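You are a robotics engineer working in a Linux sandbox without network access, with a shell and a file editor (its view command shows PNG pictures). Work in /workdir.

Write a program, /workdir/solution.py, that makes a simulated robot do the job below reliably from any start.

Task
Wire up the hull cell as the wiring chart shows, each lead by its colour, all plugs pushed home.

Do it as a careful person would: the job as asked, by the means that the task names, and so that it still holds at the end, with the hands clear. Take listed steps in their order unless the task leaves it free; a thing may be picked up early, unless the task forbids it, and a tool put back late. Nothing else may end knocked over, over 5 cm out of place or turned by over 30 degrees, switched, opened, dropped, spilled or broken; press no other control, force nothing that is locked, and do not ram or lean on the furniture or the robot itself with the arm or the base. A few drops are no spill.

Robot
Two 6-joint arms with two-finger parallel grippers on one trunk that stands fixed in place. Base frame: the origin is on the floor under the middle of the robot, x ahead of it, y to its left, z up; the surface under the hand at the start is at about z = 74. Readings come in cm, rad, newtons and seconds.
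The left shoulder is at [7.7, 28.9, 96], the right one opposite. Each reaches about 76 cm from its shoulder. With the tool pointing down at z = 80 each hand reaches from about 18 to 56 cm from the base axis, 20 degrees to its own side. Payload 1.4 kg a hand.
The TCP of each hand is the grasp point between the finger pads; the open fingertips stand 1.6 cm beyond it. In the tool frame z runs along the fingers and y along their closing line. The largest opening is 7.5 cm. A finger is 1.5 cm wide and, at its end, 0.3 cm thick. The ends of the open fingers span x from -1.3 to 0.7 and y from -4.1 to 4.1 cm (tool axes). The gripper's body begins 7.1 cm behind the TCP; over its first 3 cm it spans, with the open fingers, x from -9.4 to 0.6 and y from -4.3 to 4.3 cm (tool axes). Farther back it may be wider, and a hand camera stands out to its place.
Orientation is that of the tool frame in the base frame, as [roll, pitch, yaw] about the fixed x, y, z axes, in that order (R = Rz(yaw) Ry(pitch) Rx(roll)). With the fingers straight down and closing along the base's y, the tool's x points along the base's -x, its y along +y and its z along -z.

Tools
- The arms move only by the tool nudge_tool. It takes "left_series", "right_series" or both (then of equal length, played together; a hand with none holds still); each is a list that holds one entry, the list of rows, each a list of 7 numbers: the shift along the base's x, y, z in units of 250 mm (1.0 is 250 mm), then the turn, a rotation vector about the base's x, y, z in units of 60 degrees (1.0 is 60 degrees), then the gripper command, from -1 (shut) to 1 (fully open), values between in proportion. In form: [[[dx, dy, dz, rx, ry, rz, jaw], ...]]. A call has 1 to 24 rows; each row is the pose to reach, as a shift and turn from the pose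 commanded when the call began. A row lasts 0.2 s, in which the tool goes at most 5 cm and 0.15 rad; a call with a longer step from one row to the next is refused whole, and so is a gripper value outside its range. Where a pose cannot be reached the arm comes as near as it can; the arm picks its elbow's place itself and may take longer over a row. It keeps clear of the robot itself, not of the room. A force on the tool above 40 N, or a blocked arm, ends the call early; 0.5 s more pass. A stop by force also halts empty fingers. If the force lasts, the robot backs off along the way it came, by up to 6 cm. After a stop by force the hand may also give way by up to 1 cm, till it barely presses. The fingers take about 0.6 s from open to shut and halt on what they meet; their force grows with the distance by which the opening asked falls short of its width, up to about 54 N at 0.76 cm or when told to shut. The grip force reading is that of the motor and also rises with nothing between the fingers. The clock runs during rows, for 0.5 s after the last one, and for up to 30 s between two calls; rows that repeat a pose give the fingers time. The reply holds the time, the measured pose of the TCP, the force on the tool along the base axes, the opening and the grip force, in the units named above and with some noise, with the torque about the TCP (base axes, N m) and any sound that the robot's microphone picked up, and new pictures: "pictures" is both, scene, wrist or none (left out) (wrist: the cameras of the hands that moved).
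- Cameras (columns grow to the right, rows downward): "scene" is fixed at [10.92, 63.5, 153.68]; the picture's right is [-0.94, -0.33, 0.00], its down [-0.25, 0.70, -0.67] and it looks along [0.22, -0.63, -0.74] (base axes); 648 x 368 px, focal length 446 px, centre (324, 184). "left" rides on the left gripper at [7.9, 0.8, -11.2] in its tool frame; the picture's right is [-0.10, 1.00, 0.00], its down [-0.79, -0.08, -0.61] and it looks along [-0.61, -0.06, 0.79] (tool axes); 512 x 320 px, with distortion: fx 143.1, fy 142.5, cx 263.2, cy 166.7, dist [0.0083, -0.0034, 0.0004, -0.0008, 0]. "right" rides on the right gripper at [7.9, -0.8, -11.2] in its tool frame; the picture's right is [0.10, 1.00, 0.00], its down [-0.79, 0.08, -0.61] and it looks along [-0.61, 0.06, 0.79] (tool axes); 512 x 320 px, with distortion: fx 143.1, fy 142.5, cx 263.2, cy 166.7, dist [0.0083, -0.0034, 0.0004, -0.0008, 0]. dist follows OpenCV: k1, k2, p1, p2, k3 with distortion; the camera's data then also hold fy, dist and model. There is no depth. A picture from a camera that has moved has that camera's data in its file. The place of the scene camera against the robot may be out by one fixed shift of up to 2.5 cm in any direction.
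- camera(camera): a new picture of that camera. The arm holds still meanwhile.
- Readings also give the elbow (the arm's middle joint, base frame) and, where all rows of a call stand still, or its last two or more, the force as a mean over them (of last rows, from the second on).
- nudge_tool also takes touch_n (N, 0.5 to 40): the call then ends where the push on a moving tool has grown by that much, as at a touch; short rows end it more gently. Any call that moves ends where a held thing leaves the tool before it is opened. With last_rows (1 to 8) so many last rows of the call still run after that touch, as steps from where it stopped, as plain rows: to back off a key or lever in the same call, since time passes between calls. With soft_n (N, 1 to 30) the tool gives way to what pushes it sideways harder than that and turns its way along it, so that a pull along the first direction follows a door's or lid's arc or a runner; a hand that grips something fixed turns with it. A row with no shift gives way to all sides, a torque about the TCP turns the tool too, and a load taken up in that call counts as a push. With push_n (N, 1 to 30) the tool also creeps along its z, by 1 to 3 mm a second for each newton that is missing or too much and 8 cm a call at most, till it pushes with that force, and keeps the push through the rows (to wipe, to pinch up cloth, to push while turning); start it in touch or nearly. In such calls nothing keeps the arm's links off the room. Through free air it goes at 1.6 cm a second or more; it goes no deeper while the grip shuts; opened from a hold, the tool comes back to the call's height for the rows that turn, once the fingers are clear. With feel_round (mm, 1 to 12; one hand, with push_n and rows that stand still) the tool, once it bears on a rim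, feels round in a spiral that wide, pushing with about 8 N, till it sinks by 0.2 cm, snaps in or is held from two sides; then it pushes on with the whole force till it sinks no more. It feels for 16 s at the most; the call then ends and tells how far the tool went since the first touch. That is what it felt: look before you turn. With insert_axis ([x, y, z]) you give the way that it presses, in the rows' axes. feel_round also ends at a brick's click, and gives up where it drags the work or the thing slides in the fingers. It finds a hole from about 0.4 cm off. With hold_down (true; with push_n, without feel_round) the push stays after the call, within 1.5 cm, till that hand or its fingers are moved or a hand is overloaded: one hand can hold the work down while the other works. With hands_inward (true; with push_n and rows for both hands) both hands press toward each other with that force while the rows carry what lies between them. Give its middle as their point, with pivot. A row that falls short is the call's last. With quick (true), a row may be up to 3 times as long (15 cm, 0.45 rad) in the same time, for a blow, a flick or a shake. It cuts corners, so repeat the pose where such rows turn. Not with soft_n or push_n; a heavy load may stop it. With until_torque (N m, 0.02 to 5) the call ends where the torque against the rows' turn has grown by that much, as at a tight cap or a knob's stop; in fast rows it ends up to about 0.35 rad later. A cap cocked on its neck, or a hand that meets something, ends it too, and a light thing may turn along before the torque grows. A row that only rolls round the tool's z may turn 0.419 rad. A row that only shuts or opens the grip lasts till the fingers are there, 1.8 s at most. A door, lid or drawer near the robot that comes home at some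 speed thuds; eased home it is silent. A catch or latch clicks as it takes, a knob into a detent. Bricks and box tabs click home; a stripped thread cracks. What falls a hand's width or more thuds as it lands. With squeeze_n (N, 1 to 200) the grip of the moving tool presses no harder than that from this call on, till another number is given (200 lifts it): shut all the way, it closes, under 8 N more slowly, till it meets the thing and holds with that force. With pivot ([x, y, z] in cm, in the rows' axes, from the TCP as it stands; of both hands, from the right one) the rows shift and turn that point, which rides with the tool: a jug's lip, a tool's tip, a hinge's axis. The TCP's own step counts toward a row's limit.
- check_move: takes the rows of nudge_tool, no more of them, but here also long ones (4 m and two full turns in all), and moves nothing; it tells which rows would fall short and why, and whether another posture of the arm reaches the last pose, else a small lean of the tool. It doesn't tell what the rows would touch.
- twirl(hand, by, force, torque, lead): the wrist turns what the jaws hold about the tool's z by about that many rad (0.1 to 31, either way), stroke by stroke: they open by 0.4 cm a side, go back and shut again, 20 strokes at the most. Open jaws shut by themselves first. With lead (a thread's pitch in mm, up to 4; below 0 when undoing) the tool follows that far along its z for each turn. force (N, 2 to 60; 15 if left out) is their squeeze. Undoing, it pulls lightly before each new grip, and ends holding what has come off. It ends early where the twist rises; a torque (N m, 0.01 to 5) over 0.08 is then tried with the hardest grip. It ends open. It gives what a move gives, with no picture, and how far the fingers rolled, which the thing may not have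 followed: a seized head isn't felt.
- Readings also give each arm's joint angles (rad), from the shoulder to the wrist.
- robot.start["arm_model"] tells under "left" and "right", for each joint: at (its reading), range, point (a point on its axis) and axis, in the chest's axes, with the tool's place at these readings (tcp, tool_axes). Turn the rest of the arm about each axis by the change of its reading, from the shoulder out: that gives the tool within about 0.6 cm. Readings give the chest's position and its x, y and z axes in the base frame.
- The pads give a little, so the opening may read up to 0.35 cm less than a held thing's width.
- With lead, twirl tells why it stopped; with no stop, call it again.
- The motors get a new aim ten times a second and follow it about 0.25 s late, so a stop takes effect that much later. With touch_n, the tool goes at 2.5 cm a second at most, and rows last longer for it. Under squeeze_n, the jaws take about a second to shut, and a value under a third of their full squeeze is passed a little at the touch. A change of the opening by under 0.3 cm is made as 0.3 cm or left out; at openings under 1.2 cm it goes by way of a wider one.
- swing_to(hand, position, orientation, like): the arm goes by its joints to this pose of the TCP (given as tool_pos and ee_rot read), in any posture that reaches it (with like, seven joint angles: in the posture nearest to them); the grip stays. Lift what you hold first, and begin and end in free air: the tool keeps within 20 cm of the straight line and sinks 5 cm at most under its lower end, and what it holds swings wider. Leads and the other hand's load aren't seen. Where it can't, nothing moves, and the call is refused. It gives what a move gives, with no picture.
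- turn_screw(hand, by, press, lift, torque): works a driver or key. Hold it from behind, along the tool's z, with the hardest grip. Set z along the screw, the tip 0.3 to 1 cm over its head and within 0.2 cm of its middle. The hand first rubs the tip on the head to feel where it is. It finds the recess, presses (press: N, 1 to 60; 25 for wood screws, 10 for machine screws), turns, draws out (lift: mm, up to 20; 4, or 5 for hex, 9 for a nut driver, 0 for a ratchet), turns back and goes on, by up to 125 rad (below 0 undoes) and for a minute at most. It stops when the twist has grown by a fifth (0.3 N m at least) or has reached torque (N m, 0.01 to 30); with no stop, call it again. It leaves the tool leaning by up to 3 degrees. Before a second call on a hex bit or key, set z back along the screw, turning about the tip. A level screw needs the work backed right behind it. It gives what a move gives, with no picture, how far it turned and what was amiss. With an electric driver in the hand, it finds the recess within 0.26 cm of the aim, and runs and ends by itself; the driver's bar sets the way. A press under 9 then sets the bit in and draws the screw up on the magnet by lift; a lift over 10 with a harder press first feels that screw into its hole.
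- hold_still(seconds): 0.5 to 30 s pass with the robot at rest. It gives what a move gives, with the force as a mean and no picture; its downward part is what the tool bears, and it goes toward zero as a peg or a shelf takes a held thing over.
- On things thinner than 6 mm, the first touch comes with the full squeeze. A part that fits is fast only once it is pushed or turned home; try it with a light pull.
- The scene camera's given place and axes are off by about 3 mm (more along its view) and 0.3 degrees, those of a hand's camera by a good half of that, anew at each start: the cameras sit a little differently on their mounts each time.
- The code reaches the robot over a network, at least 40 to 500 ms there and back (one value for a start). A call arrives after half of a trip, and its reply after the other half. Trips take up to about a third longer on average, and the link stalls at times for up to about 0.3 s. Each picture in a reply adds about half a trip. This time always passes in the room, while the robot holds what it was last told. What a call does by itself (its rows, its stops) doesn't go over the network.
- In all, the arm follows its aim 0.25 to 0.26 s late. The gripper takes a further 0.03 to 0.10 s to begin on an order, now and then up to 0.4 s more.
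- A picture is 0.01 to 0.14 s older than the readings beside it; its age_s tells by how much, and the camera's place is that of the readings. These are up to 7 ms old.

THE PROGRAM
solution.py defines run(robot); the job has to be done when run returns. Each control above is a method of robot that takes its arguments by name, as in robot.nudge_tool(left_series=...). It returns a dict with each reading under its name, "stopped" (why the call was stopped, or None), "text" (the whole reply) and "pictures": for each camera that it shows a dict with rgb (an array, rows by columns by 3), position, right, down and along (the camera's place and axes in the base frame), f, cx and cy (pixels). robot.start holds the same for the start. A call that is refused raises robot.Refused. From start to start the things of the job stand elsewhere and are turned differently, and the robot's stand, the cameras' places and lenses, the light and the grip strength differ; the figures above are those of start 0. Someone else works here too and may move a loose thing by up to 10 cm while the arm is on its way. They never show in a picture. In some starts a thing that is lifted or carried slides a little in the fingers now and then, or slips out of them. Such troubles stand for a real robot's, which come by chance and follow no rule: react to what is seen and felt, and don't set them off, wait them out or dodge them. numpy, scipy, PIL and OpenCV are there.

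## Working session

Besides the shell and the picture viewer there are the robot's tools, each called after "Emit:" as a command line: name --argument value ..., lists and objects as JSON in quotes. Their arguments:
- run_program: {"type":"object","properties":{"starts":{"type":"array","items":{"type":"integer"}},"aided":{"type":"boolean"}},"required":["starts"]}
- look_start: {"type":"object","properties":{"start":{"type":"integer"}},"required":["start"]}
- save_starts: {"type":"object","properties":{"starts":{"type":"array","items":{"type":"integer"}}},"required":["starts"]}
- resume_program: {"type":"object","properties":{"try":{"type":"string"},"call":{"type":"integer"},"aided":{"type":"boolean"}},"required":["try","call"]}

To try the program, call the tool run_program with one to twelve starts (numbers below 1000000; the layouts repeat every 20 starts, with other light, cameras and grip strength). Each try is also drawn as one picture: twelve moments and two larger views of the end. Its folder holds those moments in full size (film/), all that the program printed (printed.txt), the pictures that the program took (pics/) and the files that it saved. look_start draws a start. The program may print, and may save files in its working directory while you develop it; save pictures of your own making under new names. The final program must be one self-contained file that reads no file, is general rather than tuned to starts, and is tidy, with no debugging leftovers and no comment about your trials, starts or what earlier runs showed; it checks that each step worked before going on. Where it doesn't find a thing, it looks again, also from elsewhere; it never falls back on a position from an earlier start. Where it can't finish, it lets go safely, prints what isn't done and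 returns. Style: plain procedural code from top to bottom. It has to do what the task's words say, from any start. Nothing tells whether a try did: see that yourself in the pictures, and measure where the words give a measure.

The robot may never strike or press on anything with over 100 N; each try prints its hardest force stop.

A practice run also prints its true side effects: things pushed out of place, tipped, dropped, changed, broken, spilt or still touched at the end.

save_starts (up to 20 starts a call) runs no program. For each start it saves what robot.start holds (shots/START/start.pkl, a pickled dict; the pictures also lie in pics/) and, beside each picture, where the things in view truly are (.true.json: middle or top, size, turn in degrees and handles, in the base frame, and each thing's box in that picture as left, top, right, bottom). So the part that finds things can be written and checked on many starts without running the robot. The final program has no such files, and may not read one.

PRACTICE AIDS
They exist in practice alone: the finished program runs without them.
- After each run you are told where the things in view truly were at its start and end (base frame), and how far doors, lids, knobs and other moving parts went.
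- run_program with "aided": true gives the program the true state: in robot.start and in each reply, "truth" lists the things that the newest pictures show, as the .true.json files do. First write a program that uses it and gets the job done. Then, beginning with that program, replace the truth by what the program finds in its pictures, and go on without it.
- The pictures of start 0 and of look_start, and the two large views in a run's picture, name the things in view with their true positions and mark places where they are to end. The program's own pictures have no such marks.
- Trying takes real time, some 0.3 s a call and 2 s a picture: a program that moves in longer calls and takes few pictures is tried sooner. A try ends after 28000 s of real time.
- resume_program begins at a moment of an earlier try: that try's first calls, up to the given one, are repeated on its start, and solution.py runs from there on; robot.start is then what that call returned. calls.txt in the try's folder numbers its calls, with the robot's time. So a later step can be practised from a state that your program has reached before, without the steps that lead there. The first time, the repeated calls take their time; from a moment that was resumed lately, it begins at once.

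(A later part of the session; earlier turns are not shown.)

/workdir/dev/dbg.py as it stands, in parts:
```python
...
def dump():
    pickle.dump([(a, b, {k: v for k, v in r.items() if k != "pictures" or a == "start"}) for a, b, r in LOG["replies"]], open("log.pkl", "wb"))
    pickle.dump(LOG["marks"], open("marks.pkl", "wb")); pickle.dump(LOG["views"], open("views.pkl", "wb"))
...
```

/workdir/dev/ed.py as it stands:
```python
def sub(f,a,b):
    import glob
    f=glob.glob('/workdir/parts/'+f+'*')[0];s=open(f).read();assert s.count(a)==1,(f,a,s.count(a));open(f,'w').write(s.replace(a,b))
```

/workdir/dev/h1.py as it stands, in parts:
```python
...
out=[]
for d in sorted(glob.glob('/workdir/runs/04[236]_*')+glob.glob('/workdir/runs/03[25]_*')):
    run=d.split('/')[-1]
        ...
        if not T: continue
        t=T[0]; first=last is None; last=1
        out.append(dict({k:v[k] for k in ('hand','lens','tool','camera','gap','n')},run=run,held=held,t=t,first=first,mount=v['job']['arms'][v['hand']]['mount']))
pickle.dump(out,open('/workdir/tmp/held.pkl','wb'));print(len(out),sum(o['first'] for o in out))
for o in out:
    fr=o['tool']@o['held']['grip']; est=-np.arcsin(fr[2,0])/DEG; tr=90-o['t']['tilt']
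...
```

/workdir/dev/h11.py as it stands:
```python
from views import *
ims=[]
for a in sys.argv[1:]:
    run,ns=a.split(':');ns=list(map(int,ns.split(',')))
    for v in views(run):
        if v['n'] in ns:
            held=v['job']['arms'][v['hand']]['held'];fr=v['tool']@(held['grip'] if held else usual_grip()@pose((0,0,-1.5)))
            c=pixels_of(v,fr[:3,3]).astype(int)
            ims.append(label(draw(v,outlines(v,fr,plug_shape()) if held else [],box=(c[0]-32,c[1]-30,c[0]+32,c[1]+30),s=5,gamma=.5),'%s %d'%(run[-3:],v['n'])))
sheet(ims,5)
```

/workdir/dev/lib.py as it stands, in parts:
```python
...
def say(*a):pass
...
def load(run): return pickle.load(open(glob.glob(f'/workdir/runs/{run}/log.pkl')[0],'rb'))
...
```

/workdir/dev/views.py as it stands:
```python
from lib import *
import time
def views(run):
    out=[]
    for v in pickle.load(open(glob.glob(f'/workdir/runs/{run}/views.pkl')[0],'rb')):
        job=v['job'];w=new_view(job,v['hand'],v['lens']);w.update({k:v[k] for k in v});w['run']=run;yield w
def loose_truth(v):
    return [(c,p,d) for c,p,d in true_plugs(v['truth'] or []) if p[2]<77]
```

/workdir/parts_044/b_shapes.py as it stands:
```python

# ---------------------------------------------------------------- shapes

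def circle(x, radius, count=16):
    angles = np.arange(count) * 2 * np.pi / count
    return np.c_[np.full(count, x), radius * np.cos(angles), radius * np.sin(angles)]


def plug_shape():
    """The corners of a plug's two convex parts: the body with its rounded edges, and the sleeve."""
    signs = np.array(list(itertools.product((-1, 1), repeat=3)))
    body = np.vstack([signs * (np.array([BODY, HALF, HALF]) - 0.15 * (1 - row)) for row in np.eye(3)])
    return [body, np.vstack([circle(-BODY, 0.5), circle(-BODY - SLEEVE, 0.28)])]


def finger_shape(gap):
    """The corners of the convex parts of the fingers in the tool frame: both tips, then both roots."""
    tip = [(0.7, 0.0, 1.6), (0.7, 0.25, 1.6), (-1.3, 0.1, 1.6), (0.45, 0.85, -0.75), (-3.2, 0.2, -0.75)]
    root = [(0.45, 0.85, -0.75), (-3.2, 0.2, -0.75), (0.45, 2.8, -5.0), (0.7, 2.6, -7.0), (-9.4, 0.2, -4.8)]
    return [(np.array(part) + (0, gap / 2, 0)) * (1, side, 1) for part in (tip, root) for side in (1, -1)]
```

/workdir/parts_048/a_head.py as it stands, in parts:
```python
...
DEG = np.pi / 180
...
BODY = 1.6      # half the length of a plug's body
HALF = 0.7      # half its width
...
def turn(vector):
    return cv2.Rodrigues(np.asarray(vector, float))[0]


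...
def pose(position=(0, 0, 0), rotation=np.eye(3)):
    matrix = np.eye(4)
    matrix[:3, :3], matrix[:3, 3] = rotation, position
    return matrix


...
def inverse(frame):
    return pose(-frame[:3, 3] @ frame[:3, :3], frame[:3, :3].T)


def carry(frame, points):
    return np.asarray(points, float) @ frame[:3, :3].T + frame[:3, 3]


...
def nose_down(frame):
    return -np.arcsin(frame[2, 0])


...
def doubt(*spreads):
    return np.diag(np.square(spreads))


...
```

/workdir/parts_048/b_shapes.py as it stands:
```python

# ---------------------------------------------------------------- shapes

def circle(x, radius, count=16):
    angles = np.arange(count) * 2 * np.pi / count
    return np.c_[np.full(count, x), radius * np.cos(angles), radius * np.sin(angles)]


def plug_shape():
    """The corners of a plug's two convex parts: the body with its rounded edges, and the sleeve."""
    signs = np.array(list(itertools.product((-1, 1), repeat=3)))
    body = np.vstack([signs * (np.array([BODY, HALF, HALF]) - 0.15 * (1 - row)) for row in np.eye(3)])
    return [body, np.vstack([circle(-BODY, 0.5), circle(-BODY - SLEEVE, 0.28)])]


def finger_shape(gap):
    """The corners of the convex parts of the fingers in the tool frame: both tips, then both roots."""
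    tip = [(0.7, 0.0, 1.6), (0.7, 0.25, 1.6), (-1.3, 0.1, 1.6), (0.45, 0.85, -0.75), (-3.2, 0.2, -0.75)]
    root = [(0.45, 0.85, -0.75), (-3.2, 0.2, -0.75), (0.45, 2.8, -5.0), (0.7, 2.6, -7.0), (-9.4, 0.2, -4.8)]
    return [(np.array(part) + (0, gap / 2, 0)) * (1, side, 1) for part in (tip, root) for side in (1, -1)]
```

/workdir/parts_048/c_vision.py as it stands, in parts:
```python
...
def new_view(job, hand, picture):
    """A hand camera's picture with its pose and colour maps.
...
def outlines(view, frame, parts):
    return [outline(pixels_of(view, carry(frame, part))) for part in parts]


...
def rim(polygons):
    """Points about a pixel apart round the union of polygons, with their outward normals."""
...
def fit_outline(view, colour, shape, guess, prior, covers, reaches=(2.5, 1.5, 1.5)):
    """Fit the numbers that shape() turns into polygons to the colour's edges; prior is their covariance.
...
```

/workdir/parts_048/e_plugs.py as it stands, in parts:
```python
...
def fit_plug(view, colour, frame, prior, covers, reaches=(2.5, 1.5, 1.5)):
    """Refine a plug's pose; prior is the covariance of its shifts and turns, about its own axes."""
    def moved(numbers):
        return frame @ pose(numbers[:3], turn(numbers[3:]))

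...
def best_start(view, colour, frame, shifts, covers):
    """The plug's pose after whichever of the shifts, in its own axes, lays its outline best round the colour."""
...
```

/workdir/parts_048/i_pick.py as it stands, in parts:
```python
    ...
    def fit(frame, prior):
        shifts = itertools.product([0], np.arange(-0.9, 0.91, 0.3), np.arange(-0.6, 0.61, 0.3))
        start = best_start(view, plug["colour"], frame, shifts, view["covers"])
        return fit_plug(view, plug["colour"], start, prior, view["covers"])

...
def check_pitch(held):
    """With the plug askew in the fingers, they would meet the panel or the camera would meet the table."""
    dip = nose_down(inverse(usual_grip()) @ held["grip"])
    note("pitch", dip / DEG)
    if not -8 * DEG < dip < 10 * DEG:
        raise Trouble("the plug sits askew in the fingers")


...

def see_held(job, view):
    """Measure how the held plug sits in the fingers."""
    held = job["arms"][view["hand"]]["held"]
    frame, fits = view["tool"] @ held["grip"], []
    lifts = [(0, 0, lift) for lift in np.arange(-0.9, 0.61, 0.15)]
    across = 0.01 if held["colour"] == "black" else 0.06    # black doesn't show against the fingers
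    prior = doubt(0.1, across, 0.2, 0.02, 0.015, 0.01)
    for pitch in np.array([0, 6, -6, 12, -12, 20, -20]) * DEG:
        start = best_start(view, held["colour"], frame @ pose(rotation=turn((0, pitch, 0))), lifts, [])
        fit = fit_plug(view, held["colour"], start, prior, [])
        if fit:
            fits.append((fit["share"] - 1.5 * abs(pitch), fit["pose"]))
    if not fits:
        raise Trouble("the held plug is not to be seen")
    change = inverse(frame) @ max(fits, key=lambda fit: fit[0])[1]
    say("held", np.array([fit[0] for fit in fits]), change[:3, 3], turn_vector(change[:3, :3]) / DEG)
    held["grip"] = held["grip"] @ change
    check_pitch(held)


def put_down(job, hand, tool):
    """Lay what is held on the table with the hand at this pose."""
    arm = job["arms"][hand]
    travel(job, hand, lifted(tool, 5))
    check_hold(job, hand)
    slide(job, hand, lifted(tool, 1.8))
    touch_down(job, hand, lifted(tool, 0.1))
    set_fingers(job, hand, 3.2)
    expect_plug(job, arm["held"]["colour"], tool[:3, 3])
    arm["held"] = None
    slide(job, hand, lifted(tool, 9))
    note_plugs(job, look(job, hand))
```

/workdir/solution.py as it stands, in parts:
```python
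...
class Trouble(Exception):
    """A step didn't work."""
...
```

View /workdir/tmp/a.png

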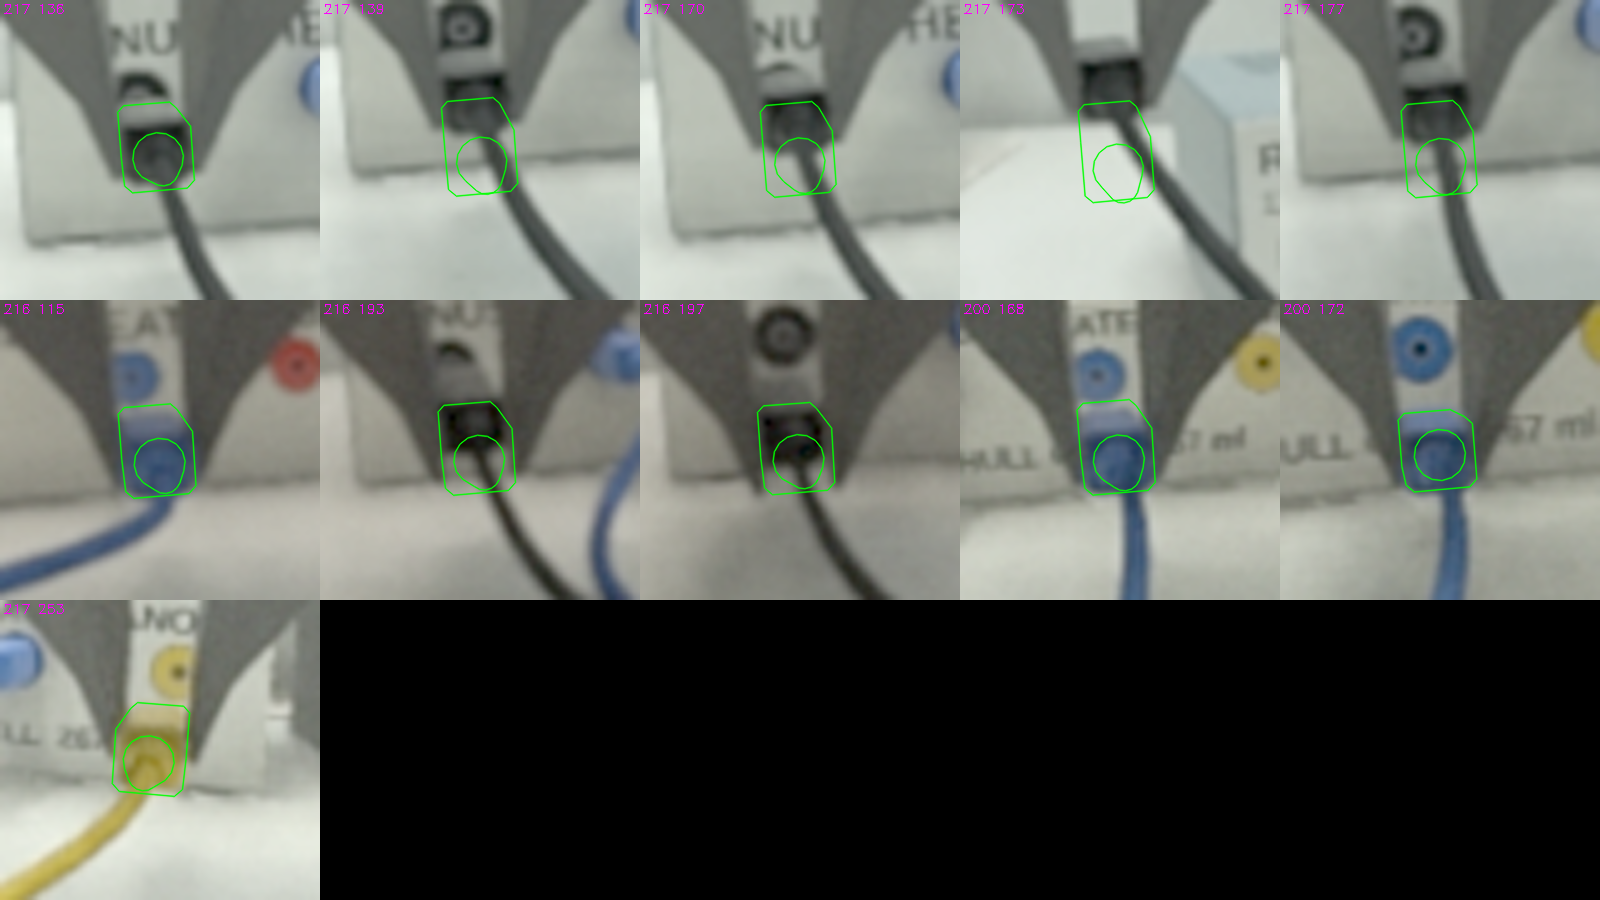

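```bash
cd /workdir && cat > dev/e72.py <<'E'
from ed import sub
sub('b_','''def plug_shape():
    """The corners of a plug's two convex parts: the body with its rounded edges, and the sleeve."""
    signs = np.array(list(itertools.product((-1, 1), repeat=3)))
    body = np.vstack([signs * (np.array([BODY, HALF, HALF]) - 0.15 * (1 - row)) for row in np.eye(3)])
''','''def plug_shape(front=BODY):
    """The corners of a plug's two convex parts: the body with its rounded edges, up to front, and the sleeve."""
    signs = np.array(list(itertools.product((-1, 1), repeat=3)))
    body = np.vstack([signs * (np.array([BODY, HALF, HALF]) - 0.15 * (1 - row)) for row in np.eye(3)])
    body[:, 0] = np.minimum(body[:, 0], front)
''')
sub('e_','''def fit_plug(view, colour, frame, prior, covers, reaches=(2.5, 1.5, 1.5)):''','''def fit_plug(view, colour, frame, prior, covers, shape=plug_shape()):''')
sub('e_','''    fit = fit_outline(view, colour, lambda numbers: outlines(view, moved(numbers), plug_shape()),
                      np.zeros(6), prior, covers, reaches)
''','''    fit = fit_outline(view, colour, lambda numbers: outlines(view, moved(numbers), shape), np.zeros(6), prior, covers)
''')
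sub('e_','''    points = rim(outlines(view, moved(fit[0]), plug_shape()))[0]''','''    points = rim(outlines(view, moved(fit[0]), shape))[0]''')
sub('e_','''def best_start(view, colour, frame, shifts, covers):''','''def best_start(view, colour, frame, shifts, covers, shape=plug_shape()):''')
sub('e_','''        points, normals = rim(outlines(view, start, plug_shape()))
        free =''','''        points, normals = rim(outlines(view, start, shape))
        free =''')
E
grep -n "fit_plug(\|reaches\|fit_outline(" parts/*.py | cut -c1-170; PYTHONPATH=dev:$PYTHONPATH python dev/e72.py
python - <<'E'
s=open('/workdir/dev/h1.py').read()
s=s.replace("04[236]_*","04[2368]_*").replace("t=T[0]; first=last is None; last=1","t=T[0]; first=last is None; last=held['grip'] if first else last").replace("first=first,","first=first,taken=last,")
s=s[:s.index("for o in out:")]
open('/workdir/dev/h1.py','w').write(s)
E
python dev/h1.py
cat > dev/h13.py <<'E'
from views import *
import lib
H=[o for o in pickle.load(open('/workdir/tmp/held.pkl','rb')) if o['run'][:2]=='04' and o['run'][:3]!='046']
def one(k):
    o=H[k];held=o['held'];lib.tool_pose=lambda j,h:o['tool']
    view=new_view({'arms':{o['hand']:{'gap':o['gap'],'mount':o['mount']}}},o['hand'],o['lens'])
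    frame=view['tool']@o['taken'];tr=90-o['t']['tilt'];rel=tr+np.arccos(-o['tool'][2,2])/DEG-46
    prior = doubt(0.1, 0.01 if held["colour"] == "black" else 0.06, 0.2, 0.02, 0.015, 0.01);F=[]
    tip=o['t']['centre'][2]-3*np.sin(tr*DEG)
    for pitch,front in [(p*DEG,BODY) for p in (0, 6, -6, 12, -12, 20, -20)]+[(0,-1.1)]:
        shape=plug_shape(front)
        start = best_start(view, held["colour"], frame@ pose((0, 0, 0), turn((0, pitch, 0))), [(0, 0, lift) for lift in np.arange(-0.9, 0.61, 0.15)], [],shape)
        f=fit_plug(view, held["colour"], start , prior, [],shape)
        F.append((f['share'],f['edges'],abs(pitch),nose_down(f['pose'])/DEG-tr,carry(f['pose'],(3,0,0))[2]-tip,(inverse(frame)@f['pose'])[2,3]) if f else (-9,0,0,99,9,9))
    return o['first'],nose_down(frame)/DEG-tr,np.array(F),rel,held['colour'],o['run'],o['n'],carry(frame,(3,0,0))[2]-tip
from multiprocessing import Pool
R=Pool(2).map(one,range(len(H)));pickle.dump(R,open('/workdir/tmp/h13.pkl','wb'))
E
cat > dev/h14.py <<'E'
from lib import *
R=pickle.load(open('/workdir/tmp/h13.pkl','rb'))
P=[.5,2,10,50,90,98,99.5]
B=np.r_[np.zeros(7),1]
for title,S in (('black',[r for r in R if abs(r[3])<5 and r[4]=='black']),('col',[r for r in R if abs(r[3])<5 and r[4]!='black']),('pitched',[r for r in R if abs(r[3])>=5])):
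  print(title,len(S),'prior tip',np.percentile([r[7] for r in S],P),'lift',np.percentile([r[2][0,5] for r in S if r[2][0,0]>.4],P))
  for w,b,l in [(1.5,9,0),(1.5,9,.3),(1.5,0,0),(1.5,0,.15),(1.5,0,.3),(1.5,.05,.15),(1.5,.1,.15),(1.5,-.05,.15),(1,0,.15),(2.5,0,.15),(99,0,.15)]:
    e=np.array([r[2][np.argmax(r[2][:,0]-w*r[2][:,2]-b*B-l*abs(r[2][:,5])),3:5] for r in S]);print(' ',w,b,l,'pitch>4 %.3f'%np.mean(abs(e[:,0])>4),np.percentile(e[:,1],P),'%.3f'%np.mean(abs(e[:,1])>.3))
E
python dev/h13.py; python dev/h14.py
```

```text
parts/c_vision.py:119:def fit_outline(view, colour, shape, guess, prior, covers, reaches=(2.5, 1.5, 1.5)):
parts/c_vision.py:132:    for reach in reaches:
parts/d_devices.py:12:    fit = fit_outline(view, "black", lambda shift: outlines(view, view["tool"] @ pose((*shift, 0)), parts[:2]),
parts/d_devices.py:94:    fit = fit_outline(view, colour, lambda n: [middle + n[:2] + n[2] * (shape - middle) for shape in shapes],
parts/e_plugs.py:75:def fit_plug(view, colour, frame, prior, covers, reaches=(2.5, 1.5, 1.5)):
parts/e_plugs.py:80:    fit = fit_outline(view, colour, lambda numbers: outlines(view, moved(numbers), plug_shape()),
parts/e_plugs.py:81:                      np.zeros(6), prior, covers, reaches)
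parts/e_plugs.py:113:            plug = fit_plug(view, colour, frame, doubt(0.6, 0.6, 0.2, 0.05, 0.06, 0.2), view["covers"])
parts/g_survey.py:81:    """The hand to look with at y: the one that is at work, if it reaches so far."""
parts/i_pick.py:53:        return fit_plug(view, plug["colour"], start, prior, view["covers"])
parts/i_pick.py:152:        fit = fit_plug(view, held["colour"], start, prior, [])
1189 485
black 149 prior tip [-0.17 -0.13 -0.07  0.08  0.21  0.3   0.51] lift [-0.16 -0.15 -0.12 -0.04  0.04  0.11  0.13]
  1.5 9 0 pitch>4 0.020 [-0.93 -0.74 -0.2   0.03  0.14  0.22  0.4 ] 0.087
  1.5 9 0.3 pitch>4 0.040 [-0.83 -0.69 -0.2   0.04  0.15  0.23  0.4 ] 0.087
  1.5 0 0 pitch>4 0.020 [-0.82 -0.71 -0.24  0.04  0.15  0.27  0.43] 0.087
  1.5 0 0.15 pitch>4 0.020 [-0.82 -0.7  -0.2   0.04  0.15  0.27  0.43] 0.081
  1.5 0 0.3 pitch>4 0.027 [-0.82 -0.69 -0.2   0.03  0.14  0.22  0.4 ] 0.074
  1.5 0.05 0.15 pitch>4 0.027 [-0.83 -0.72 -0.16  0.04  0.15  0.23  0.4 ] 0.081
  1.5 0.1 0.15 pitch>4 0.027 [-0.83 -0.72 -0.18  0.04  0.15  0.23  0.4 ] 0.081
  1.5 -0.05 0.15 pitch>4 0.020 [-0.82 -0.71 -0.24  0.04  0.15  0.31  0.54] 0.094
  1 0 0.15 pitch>4 0.020 [-0.82 -0.7  -0.1   0.04  0.15  0.23  0.26] 0.060
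  2.5 0 0.15 pitch>4 0.020 [-0.82 -0.7  -0.2   0.04  0.15  0.27  0.43] 0.081
  99 0 0.15 pitch>4 0.020 [-0.82 -0.7  -0.2   0.04  0.15  0.27  0.43] 0.081
col 531 prior tip [-0.36 -0.33 -0.18  0.07  0.24  0.37  0.41] lift [-0.3  -0.22 -0.11  0.    0.21  0.42  0.51]
  1.5 9 0 pitch>4 0.036 [-0.38 -0.2  -0.07  0.05  0.16  0.26  0.45] 0.026
  1.5 9 0.3 pitch>4 0.038 [-0.28 -0.18 -0.07  0.05  0.16  0.27  0.45] 0.021
  1.5 0 0 pitch>4 0.026 [-0.19 -0.16 -0.05  0.05  0.19  0.42  0.61] 0.032
  1.5 0 0.15 pitch>4 0.026 [-0.19 -0.16 -0.05  0.05  0.18  0.38  0.52] 0.028
  1.5 0 0.3 pitch>4 0.028 [-0.2  -0.16 -0.05  0.05  0.18  0.32  0.5 ] 0.024
  1.5 0.05 0.15 pitch>4 0.030 [-0.27 -0.17 -0.06  0.05  0.18  0.32  0.52] 0.028
  1.5 0.1 0.15 pitch>4 0.036 [-0.31 -0.19 -0.06  0.05  0.17  0.3   0.49] 0.028
  1.5 -0.05 0.15 pitch>4 0.026 [-0.18 -0.16 -0.05  0.06  0.2   0.42  0.55] 0.032
  1 0 0.15 pitch>4 0.043 [-0.24 -0.19 -0.07  0.05  0.17  0.3   0.46] 0.023
  2.5 0 0.15 pitch>4 0.028 [-0.17 -0.13 -0.04  0.06  0.2   0.49  0.62] 0.041
  99 0 0.15 pitch>4 0.032 [-0.17 -0.13 -0.04  0.06  0.21  0.51  0.68] 0.047
pitched 24 prior tip [-1.52 -1.51 -1.36  0.17  0.64  0.71  0.74] lift [-0.31 -0.28 -0.15  0.28  0.39  0.4   0.4 ]
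  1.5 9 0 pitch>4 0.667 [-1.89 -1.65 -0.75  0.27  0.79  0.86  0.89] 0.542
  1.5 9 0.3 pitch>4 0.667 [-1.89 -1.65 -0.75  0.27  0.79  0.86  0.89] 0.542
  1.5 0 0 pitch>4 0.750 [-1.89 -1.66 -0.76  0.38  0.85  0.91  0.91] 0.708
  1.5 0 0.15 pitch>4 0.750 [-1.89 -1.66 -0.76  0.32  0.85  0.91  0.91] 0.667
  1.5 0 0.3 pitch>4 0.750 [-1.89 -1.66 -0.76  0.28  0.85  0.91  0.91] 0.625
  1.5 0.05 0.15 pitch>4 0.750 [-1.89 -1.65 -0.75  0.28  0.85  0.9   0.91] 0.625
  1.5 0.1 0.15 pitch>4 0.750 [-1.89 -1.65 -0.75  0.28  0.85  0.9   0.91] 0.583
  1.5 -0.05 0.15 pitch>4 0.750 [-1.87 -1.65 -0.76  0.38  0.86  0.91  0.91] 0.708
  1 0 0.15 pitch>4 0.750 [-1.89 -1.66 -0.76  0.32  0.85  0.91  0.91] 0.667
  2.5 0 0.15 pitch>4 0.750 [-1.89 -1.66 -0.76  0.32  0.85  0.91  0.91] 0.667
  99 0 0.15 pitch>4 0.792 [-1.89 -1.66 -0.76  0.4   0.89  5.28  8.07] 0.708
```

```bash
cd /workdir && python - <<'E'
import sys;sys.path.insert(0,'dev')
from lib import *
R=pickle.load(open('/workdir/tmp/h13.pkl','rb'))
B=np.r_[np.zeros(7),1];L=[]
for r in R:
    F=r[2];k=np.argmax(F[:,0]-1.5*F[:,2]-.15*abs(F[:,5]))
    if r[4]=='black' and abs(r[3])<5 and abs(F[k,4])>.3:
        print(r[5],r[6],'k',k,'err %.2f prior %.2f'%(F[k,4],r[7]),'A',F[0,[0,5]],'B',F[7,[0,5]]);L.append('%s:%d'%(r[5],r[6]))
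import os;os.system('python dev/h11.py '+' '.join(L[:15]))
E
```

```text
042_start22 133 k 7 err -0.74 prior 0.15 A [ 0.17 -0.88] B [ 0.23 -0.88]
042_start25 441 k 0 err -0.36 prior 0.05 A [ 0.23 -0.43] B [ 0.21 -0.47]
042_start29 146 k 0 err 0.40 prior 0.50 A [ 0.27 -0.1 ] B [0.25 0.22]
042_start29 150 k 0 err 0.41 prior 0.52 A [ 0.21 -0.13] B [-9.  9.]
042_start33 162 k 7 err 0.47 prior 0.30 A [ 0.22 -0.06] B [0.26 0.13]
042_start37 130 k 7 err -0.63 prior 0.11 A [ 0.17 -0.73] B [ 0.2  -0.74]
043_start42 154 k 7 err -0.58 prior 0.03 A [ 0.27 -0.59] B [ 0.29 -0.6 ]
043_start57 144 k 7 err -0.82 prior -0.09 A [ 0.13 -0.73] B [ 0.15 -0.73]
043_start57 147 k 0 err -0.44 prior -0.06 A [ 0.19 -0.38] B [ 0.17 -0.37]
048_start202 143 k 0 err -0.69 prior 0.23 A [ 0.1  -0.93] B [ 0.11 -0.96]
048_start217 139 k 7 err -0.82 prior -0.12 A [ 0.27 -0.71] B [ 0.31 -0.7 ]
048_start217 177 k 7 err -0.70 prior -0.13 A [ 0.18 -0.59] B [ 0.2  -0.57]
```

View /workdir/tmp/a.png

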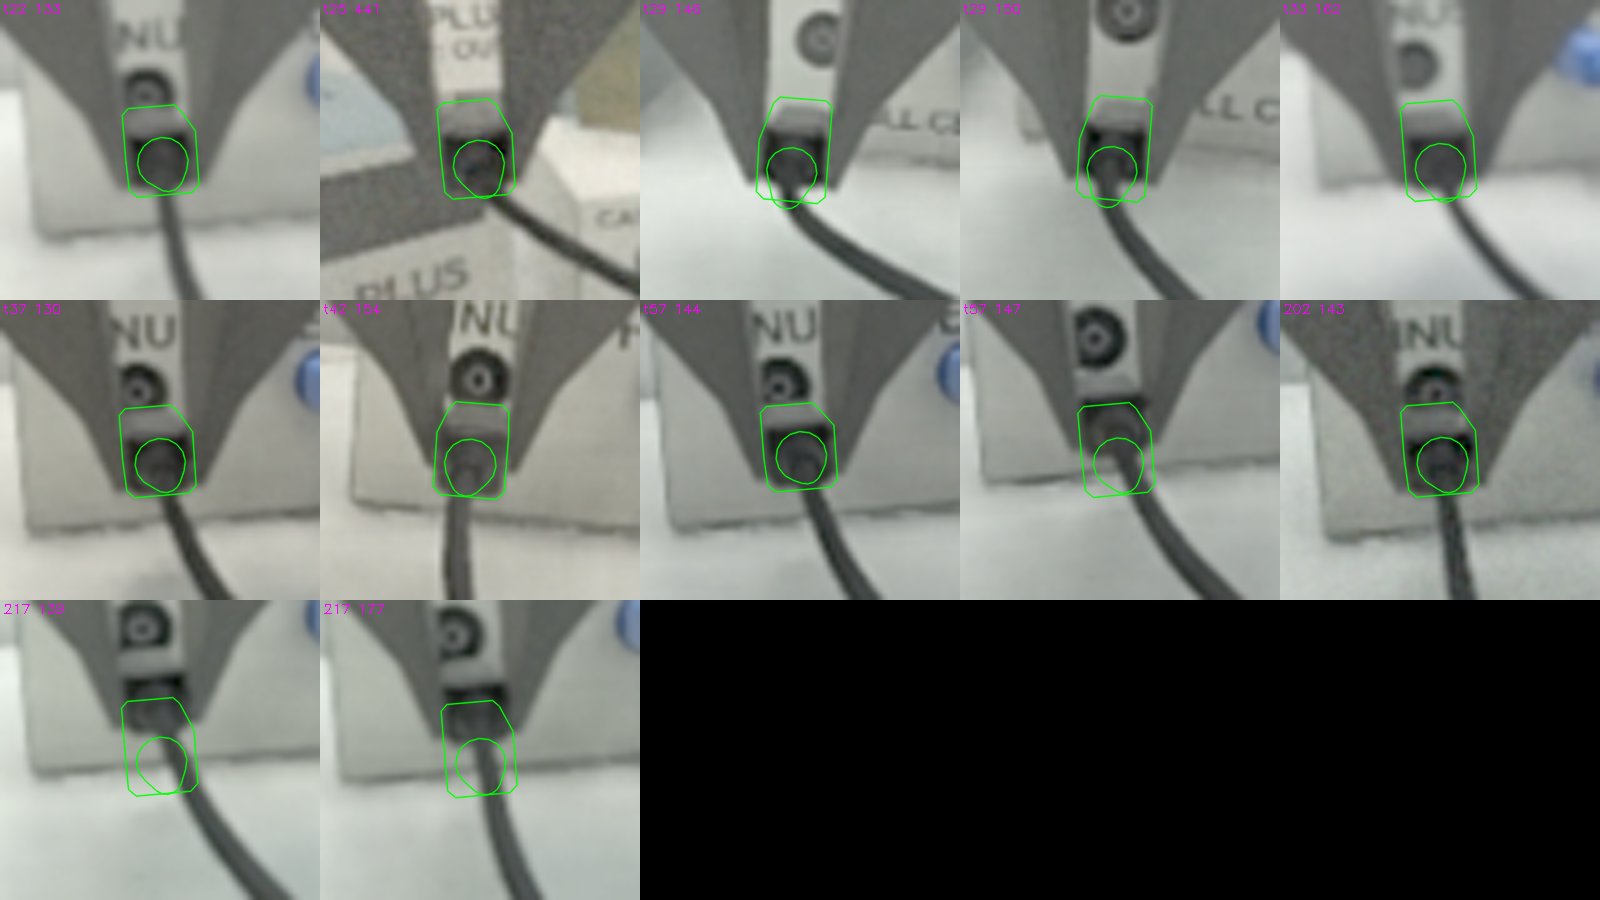

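```bash
cd /workdir && sed -n 1,32p parts/d_devices.py; grep -n "covers" parts/d_devices.py | cut -c1-150
cat > dev/h15.py <<'E'
from views import *
import lib
H=[o for o in pickle.load(open('/workdir/tmp/held.pkl','rb')) if o['run'][:2]=='04' and o['run'][:3]!='046' and (o['held']['colour']=='black' or o['n']%2)]
def one(k):
    o=H[k];held=o['held'];lib.tool_pose=lambda j,h:o['tool']
    view=new_view({'arms':{o['hand']:{'gap':o['gap'],'mount':o['mount']}}},o['hand'],o['lens'])
    frame=view['tool']@o['taken'];tr=90-o['t']['tilt'];rel=tr+np.arccos(-o['tool'][2,2])/DEG-46
    black=held["colour"] == "black"
    prior = doubt(0.1, 0.01 if black else 0.06, 0.2, 0.02, 0.015, 0.01);F=[]
    tip=o['t']['centre'][2]-3*np.sin(tr*DEG)
    for cov,(pitch,front),lift in itertools.product((0,1) if black else (0,),[(p*DEG,BODY) for p in (0, 8, -8, 16, -16)]+[(0,-1.1)],(0,-.35,.35,-.7)):
        shape=plug_shape(front);covers=outlines(view,view['tool'],finger_shape(view['gap'])) if cov else []
        f=fit_plug(view, held["colour"], frame@ pose((0, 0, lift), turn((0, pitch, 0))) , prior, covers,shape)
        F.append((f['share'],f['edges'],abs(pitch),nose_down(f['pose'])/DEG-tr,carry(f['pose'],(3,0,0))[2]-tip,(inverse(frame)@f['pose'])[2,3],cov,front<0) if f else (-9,0,0,99,9,9,cov,front<0))
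    return o['first'],nose_down(frame)/DEG-tr,np.array(F),rel,held['colour'],o['run'],o['n'],carry(frame,(3,0,0))[2]-tip
from multiprocessing import Pool
R=Pool(2).map(one,range(len(H)));pickle.dump(R,open('/workdir/tmp/h15.pkl','wb'))
E
cat > dev/h16.py <<'E'
from lib import *
R=pickle.load(open('/workdir/tmp/h15.pkl','rb'))
P=[.5,2,10,50,90,98,99.5]
for title,S,C in (('black',[r for r in R if abs(r[3])<5 and r[4]=='black'],(0,1)),('col',[r for r in R if abs(r[3])<5 and r[4]!='black'],(0,)),('pitched',[r for r in R if abs(r[3])>=5],(0,))):
  print(title,len(S),'prior tip',np.percentile([r[7] for r in S],P))
  for c,(w,b,l) in itertools.product(C,[(1.5,9,0),(1.5,9,.3),(1.5,9,.6),(1.5,0,0),(1.5,0,.3),(1.5,0,.6),(1.5,.1,.3),(3,0,.6)]):
    e=np.array([r[2][np.argmax(r[2][:,0]-w*r[2][:,2]-b*r[2][:,7]-l*abs(r[2][:,5])-99*(r[2][:,6]!=c)),3:5] for r in S]);print(' ',c,w,b,l,'pitch>4 %.3f'%np.mean(abs(e[:,0])>4),np.percentile(e[:,1],P),'%.3f'%np.mean(abs(e[:,1]-.05)>.25))
E
time python dev/h15.py; python dev/h16.py
```

```text
# ---------------------------------------------------------------- finding the sockets

def hand_covers(view):
    """The parts of a picture that the camera's own gripper hides."""
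    rail = np.array(list(itertools.product((-9.4, 1.5), (-4.6, 4.6), (-7.0, -10.0))))
    return outlines(view, view["tool"], finger_shape(view["gap"]) + [rail])


def finger_offset(view):
    """How far the fingertips show to one side of where they are expected; None if they don't stand out."""
    parts = finger_shape(view["gap"])
    fit = fit_outline(view, "black", lambda shift: outlines(view, view["tool"] @ pose((*shift, 0)), parts[:2]),
                      np.zeros(2), doubt(0.3, 0.3), outlines(view, view["tool"], parts[2:]), (4, 2.5, 1.5))
    return fit[0][1] if fit and fit[2] > 40 else None


def plug_covers(view, frames):
    return [polygon for frame in frames if carry(inverse(view["camera"]), frame[:3, 3])[2] > 3.5
            for polygon in outlines(view, frame, plug_shape())]


def ring_match(view, colour, inner, outer):
    """How much more of the colour there is at the inner pixels than at the outer ones."""
    return sample(view["tone"][colour], inner).mean(-1) - sample(view["tone"][colour], outer).mean(-1)


def search_device(view, device):
    """The pose in which the device's panel best matches the picture, or None."""
    rings = [SOCKETS[socket][1:] for socket in sockets_of(device)]
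    seeds = []
    for colour, offset in rings:
        if colour != "black":
3:def hand_covers(view):
17:def plug_covers(view, frames):
69:def measure_socket(view, socket, frame, covers, plugged):
87:    inner, outer = (pixels[outside(covers, pixels) > 1.5] for pixels in (inner, outer))
95:                      np.r_[shifts[match > match.max() - 0.05].mean(0), 1], doubt(2, 2, 0.03), covers)
148:    covers = hand_covers(view) + plug_covers(view, [view["tool"] @ arm["held"]["grip"]] if arm["held"] else [])
156:                others = plug_covers(view, [seated_pose(job, other) for other in job["plugged"] - {socket}])
158:                                      covers + others, socket in job["plugged"])
165:    view["covers"] = hand_covers(view) + plug_covers(view, [seated_pose(job, socket) for socket in job["plugged"]])
black 149 prior tip [-0.17 -0.13 -0.07  0.08  0.21  0.3   0.51]
  0 1.5 9 0 pitch>4 0.020 [-0.54 -0.37 -0.05  0.05  0.15  0.25  0.41] 0.047
  0 1.5 9 0.3 pitch>4 0.020 [-0.19 -0.09 -0.04  0.05  0.16  0.25  0.41] 0.020
  0 1.5 9 0.6 pitch>4 0.020 [-0.19 -0.09 -0.04  0.05  0.16  0.25  0.41] 0.020
  0 1.5 0 0 pitch>4 0.020 [-0.76 -0.56 -0.1   0.04  0.15  0.25  0.41] 0.094
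  0 1.5 0 0.3 pitch>4 0.020 [-0.2  -0.1  -0.04  0.05  0.16  0.25  0.41] 0.020
  0 1.5 0 0.6 pitch>4 0.020 [-0.15 -0.09 -0.04  0.05  0.16  0.25  0.41] 0.013
  0 1.5 0.1 0.3 pitch>4 0.020 [-0.19 -0.09 -0.04  0.05  0.16  0.25  0.41] 0.020
  0 3 0 0.6 pitch>4 0.020 [-0.15 -0.09 -0.04  0.05  0.16  0.25  0.41] 0.013
  1 1.5 9 0 pitch>4 0.047 [-0.49 -0.28 -0.08  0.04  0.15  0.23  0.4 ] 0.047
  1 1.5 9 0.3 pitch>4 0.047 [-0.49 -0.28 -0.08  0.04  0.15  0.22  0.26] 0.040
  1 1.5 9 0.6 pitch>4 0.054 [-0.49 -0.25 -0.08  0.04  0.15  0.22  0.26] 0.040
  1 1.5 0 0 pitch>4 0.047 [-0.38 -0.25 -0.07  0.04  0.15  0.32  0.6 ] 0.054
  1 1.5 0 0.3 pitch>4 0.040 [-0.38 -0.25 -0.08  0.04  0.15  0.22  0.26] 0.034
  1 1.5 0 0.6 pitch>4 0.047 [-0.32 -0.24 -0.08  0.04  0.15  0.22  0.26] 0.034
  1 1.5 0.1 0.3 pitch>4 0.040 [-0.38 -0.25 -0.08  0.04  0.15  0.22  0.26] 0.034
  1 3 0 0.6 pitch>4 0.013 [-0.3  -0.18 -0.05  0.05  0.15  0.2   0.24] 0.013
col 262 prior tip [-0.34 -0.3  -0.15  0.07  0.25  0.36  0.41]
  0 1.5 9 0 pitch>4 0.027 [-0.16 -0.11 -0.04  0.05  0.2   0.39  0.48] 0.031
  0 1.5 9 0.3 pitch>4 0.027 [-0.18 -0.12 -0.04  0.06  0.2   0.33  0.48] 0.031
  0 1.5 9 0.6 pitch>4 0.038 [-0.21 -0.14 -0.05  0.05  0.18  0.29  0.42] 0.023
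  0 1.5 0 0 pitch>4 0.031 [-0.16 -0.11 -0.04  0.05  0.21  0.47  0.63] 0.038
  0 1.5 0 0.3 pitch>4 0.031 [-0.18 -0.12 -0.04  0.06  0.21  0.4   0.53] 0.034
  0 1.5 0 0.6 pitch>4 0.038 [-0.18 -0.14 -0.05  0.06  0.21  0.33  0.53] 0.031
  0 1.5 0.1 0.3 pitch>4 0.027 [-0.18 -0.12 -0.04  0.06  0.2   0.33  0.48] 0.031
  0 3 0 0.6 pitch>4 0.023 [-0.17 -0.11 -0.04  0.06  0.22  0.42  0.54] 0.042
pitched 18 prior tip [-1.52 -1.52 -1.47  0.11  0.66  0.72  0.74]
  0 1.5 9 0 pitch>4 0.778 [-2.37 -2.07 -1.27  0.24  0.71  0.75  0.75] 0.667
  0 1.5 9 0.3 pitch>4 0.778 [-1.3  -1.29 -1.26  0.24  0.71  0.75  0.75] 0.611
  0 1.5 9 0.6 pitch>4 0.778 [-1.3  -1.29 -1.26  0.24  0.71  0.75  0.75] 0.611
  0 1.5 0 0 pitch>4 0.833 [-2.36 -2.06 -1.26  0.38  0.83  0.88  0.9 ] 0.833
  0 1.5 0 0.3 pitch>4 0.833 [-1.28 -1.27 -1.25  0.32  0.8   0.84  0.85] 0.778
  0 1.5 0 0.6 pitch>4 0.833 [-1.3  -1.29 -1.25  0.32  0.75  0.84  0.85] 0.778
  0 1.5 0.1 0.3 pitch>4 0.833 [-1.3  -1.29 -1.26  0.26  0.74  0.82  0.85] 0.667
  0 3 0 0.6 pitch>4 0.833 [-1.3  -1.29 -1.25  0.32  0.75  0.84  0.85] 0.778
real	2m32.477s
user	5m0.597s
sys	0m0.398s
```

```bash
cd /workdir && cp parts_048/b_shapes.py parts_048/e_plugs.py parts/ && cat > dev/e73.py <<'E'
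from ed import sub
s=open('parts/i_pick.py').read()
a=s.index('def see_held');b=s.index('def put_down')
s=s[:a]+'''def see_held(job, view):
    """Measure how the held plug sits in the fingers. Glare can hide its top, so a big change needs a clear match."""
    held = job["arms"][view["hand"]]["held"]
    frame, fits = view["tool"] @ held["grip"], []
    across = 0.01 if held["colour"] == "black" else 0.06    # black doesn't show against the fingers
    prior = doubt(0.1, across, 0.2, 0.02, 0.015, 0.01)
    for pitch, lift in itertools.product(np.radians([0, 8, -8, 16, -16]), (0, -0.35, 0.35, -0.7)):
        fit = fit_plug(view, held["colour"], frame @ pose((0, 0, lift), turn((0, pitch, 0))), prior, [])
        if fit:
            change = inverse(frame) @ fit["pose"]
            fits.append((fit["share"] - 1.5 * abs(pitch) - 0.4 * abs(change[2, 3]), change))
    if not fits:
        raise Trouble("the held plug is not to be seen")
    say("held", max(fit[0] for fit in fits), max(fits, key=lambda fit: fit[0])[1][:3, 3])
    held["grip"] = held["grip"] @ max(fits, key=lambda fit: fit[0])[1]
    check_pitch(held)


'''+s[b:]
open('parts/i_pick.py','w').write(s)
sub('e_','''def fit_plug(view, colour, frame, prior, covers, reaches=(2.5, 1.5, 1.5)):''','''def fit_plug(view, colour, frame, prior, covers):''')
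sub('e_','''np.zeros(6), prior, covers, reaches)''','''np.zeros(6), prior, covers)''')
E
PYTHONPATH=dev:$PYTHONPATH python dev/e73.py && cat > dev/h17.py <<'E'
from views import *
import lib
# replay see_held through each hold, as the program would
H=[o for o in pickle.load(open('/workdir/tmp/held.pkl','rb')) if o['run'][:3] in ('043','048')]
G=[]
for o in H:
    if o['first'] or not G: G.append([])
    G[-1].append(o)
def one(g):
    held=dict(g[0]['held']);out=[]
    for o in g:
        lib.tool_pose=lambda j,h:o['tool']
        view=new_view({'arms':{o['hand']:{'gap':o['gap'],'mount':o['mount']}}},o['hand'],o['lens'])
        try: see_held({'arms':{o['hand']:{'held':held}}},view)
        except Trouble as t: out.append((o['run'],o['n'],held['colour'],np.nan,np.nan));break
        fr=view['tool']@held['grip'];tr=90-o['t']['tilt']
        out.append((o['run'],o['n'],held['colour'],nose_down(fr)/DEG-tr,carry(fr,(3,0,0))[2]-o['t']['centre'][2]+3*np.sin(tr*DEG)))
    return out[-1]
from multiprocessing import Pool
R=Pool(2).map(one,G)
E=np.array([r[3:] for r in R]);print(len(R),np.nanpercentile(E,[1,5,50,95,99],axis=0).T)
for r in R:
    if not (abs(r[3])<5 and abs(r[4]-.05)<.3): print(r)
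E
python dev/h17.py; python final.py; wc -l solution.py
```

```text
195 [[-4.23 -1.66  0.47  2.52  5.73]
 [-0.23 -0.1   0.03  0.16  0.3 ]]
('043_start28', 262, 'black', np.float64(19.332238973993594), np.float64(-1.1926497674977352))
('043_start28', 372, 'black', nan, nan)
('043_start40', 151, 'blue', np.float64(-3.451497815033286), np.float64(0.4033566907681366))
('048_start200', 172, 'blue', np.float64(5.524324822856905), np.float64(-0.2094068462695527))
('048_start213', 283, 'yellow', np.float64(-5.6743804652867205), np.float64(0.17550597266214454))
('048_start216', 197, 'black', np.float64(8.49408751902943), np.float64(-0.4385575715888329))
unused ['run']
undefined set()
2120 lines; longest 120 over 120: 0
2119 solution.py
```

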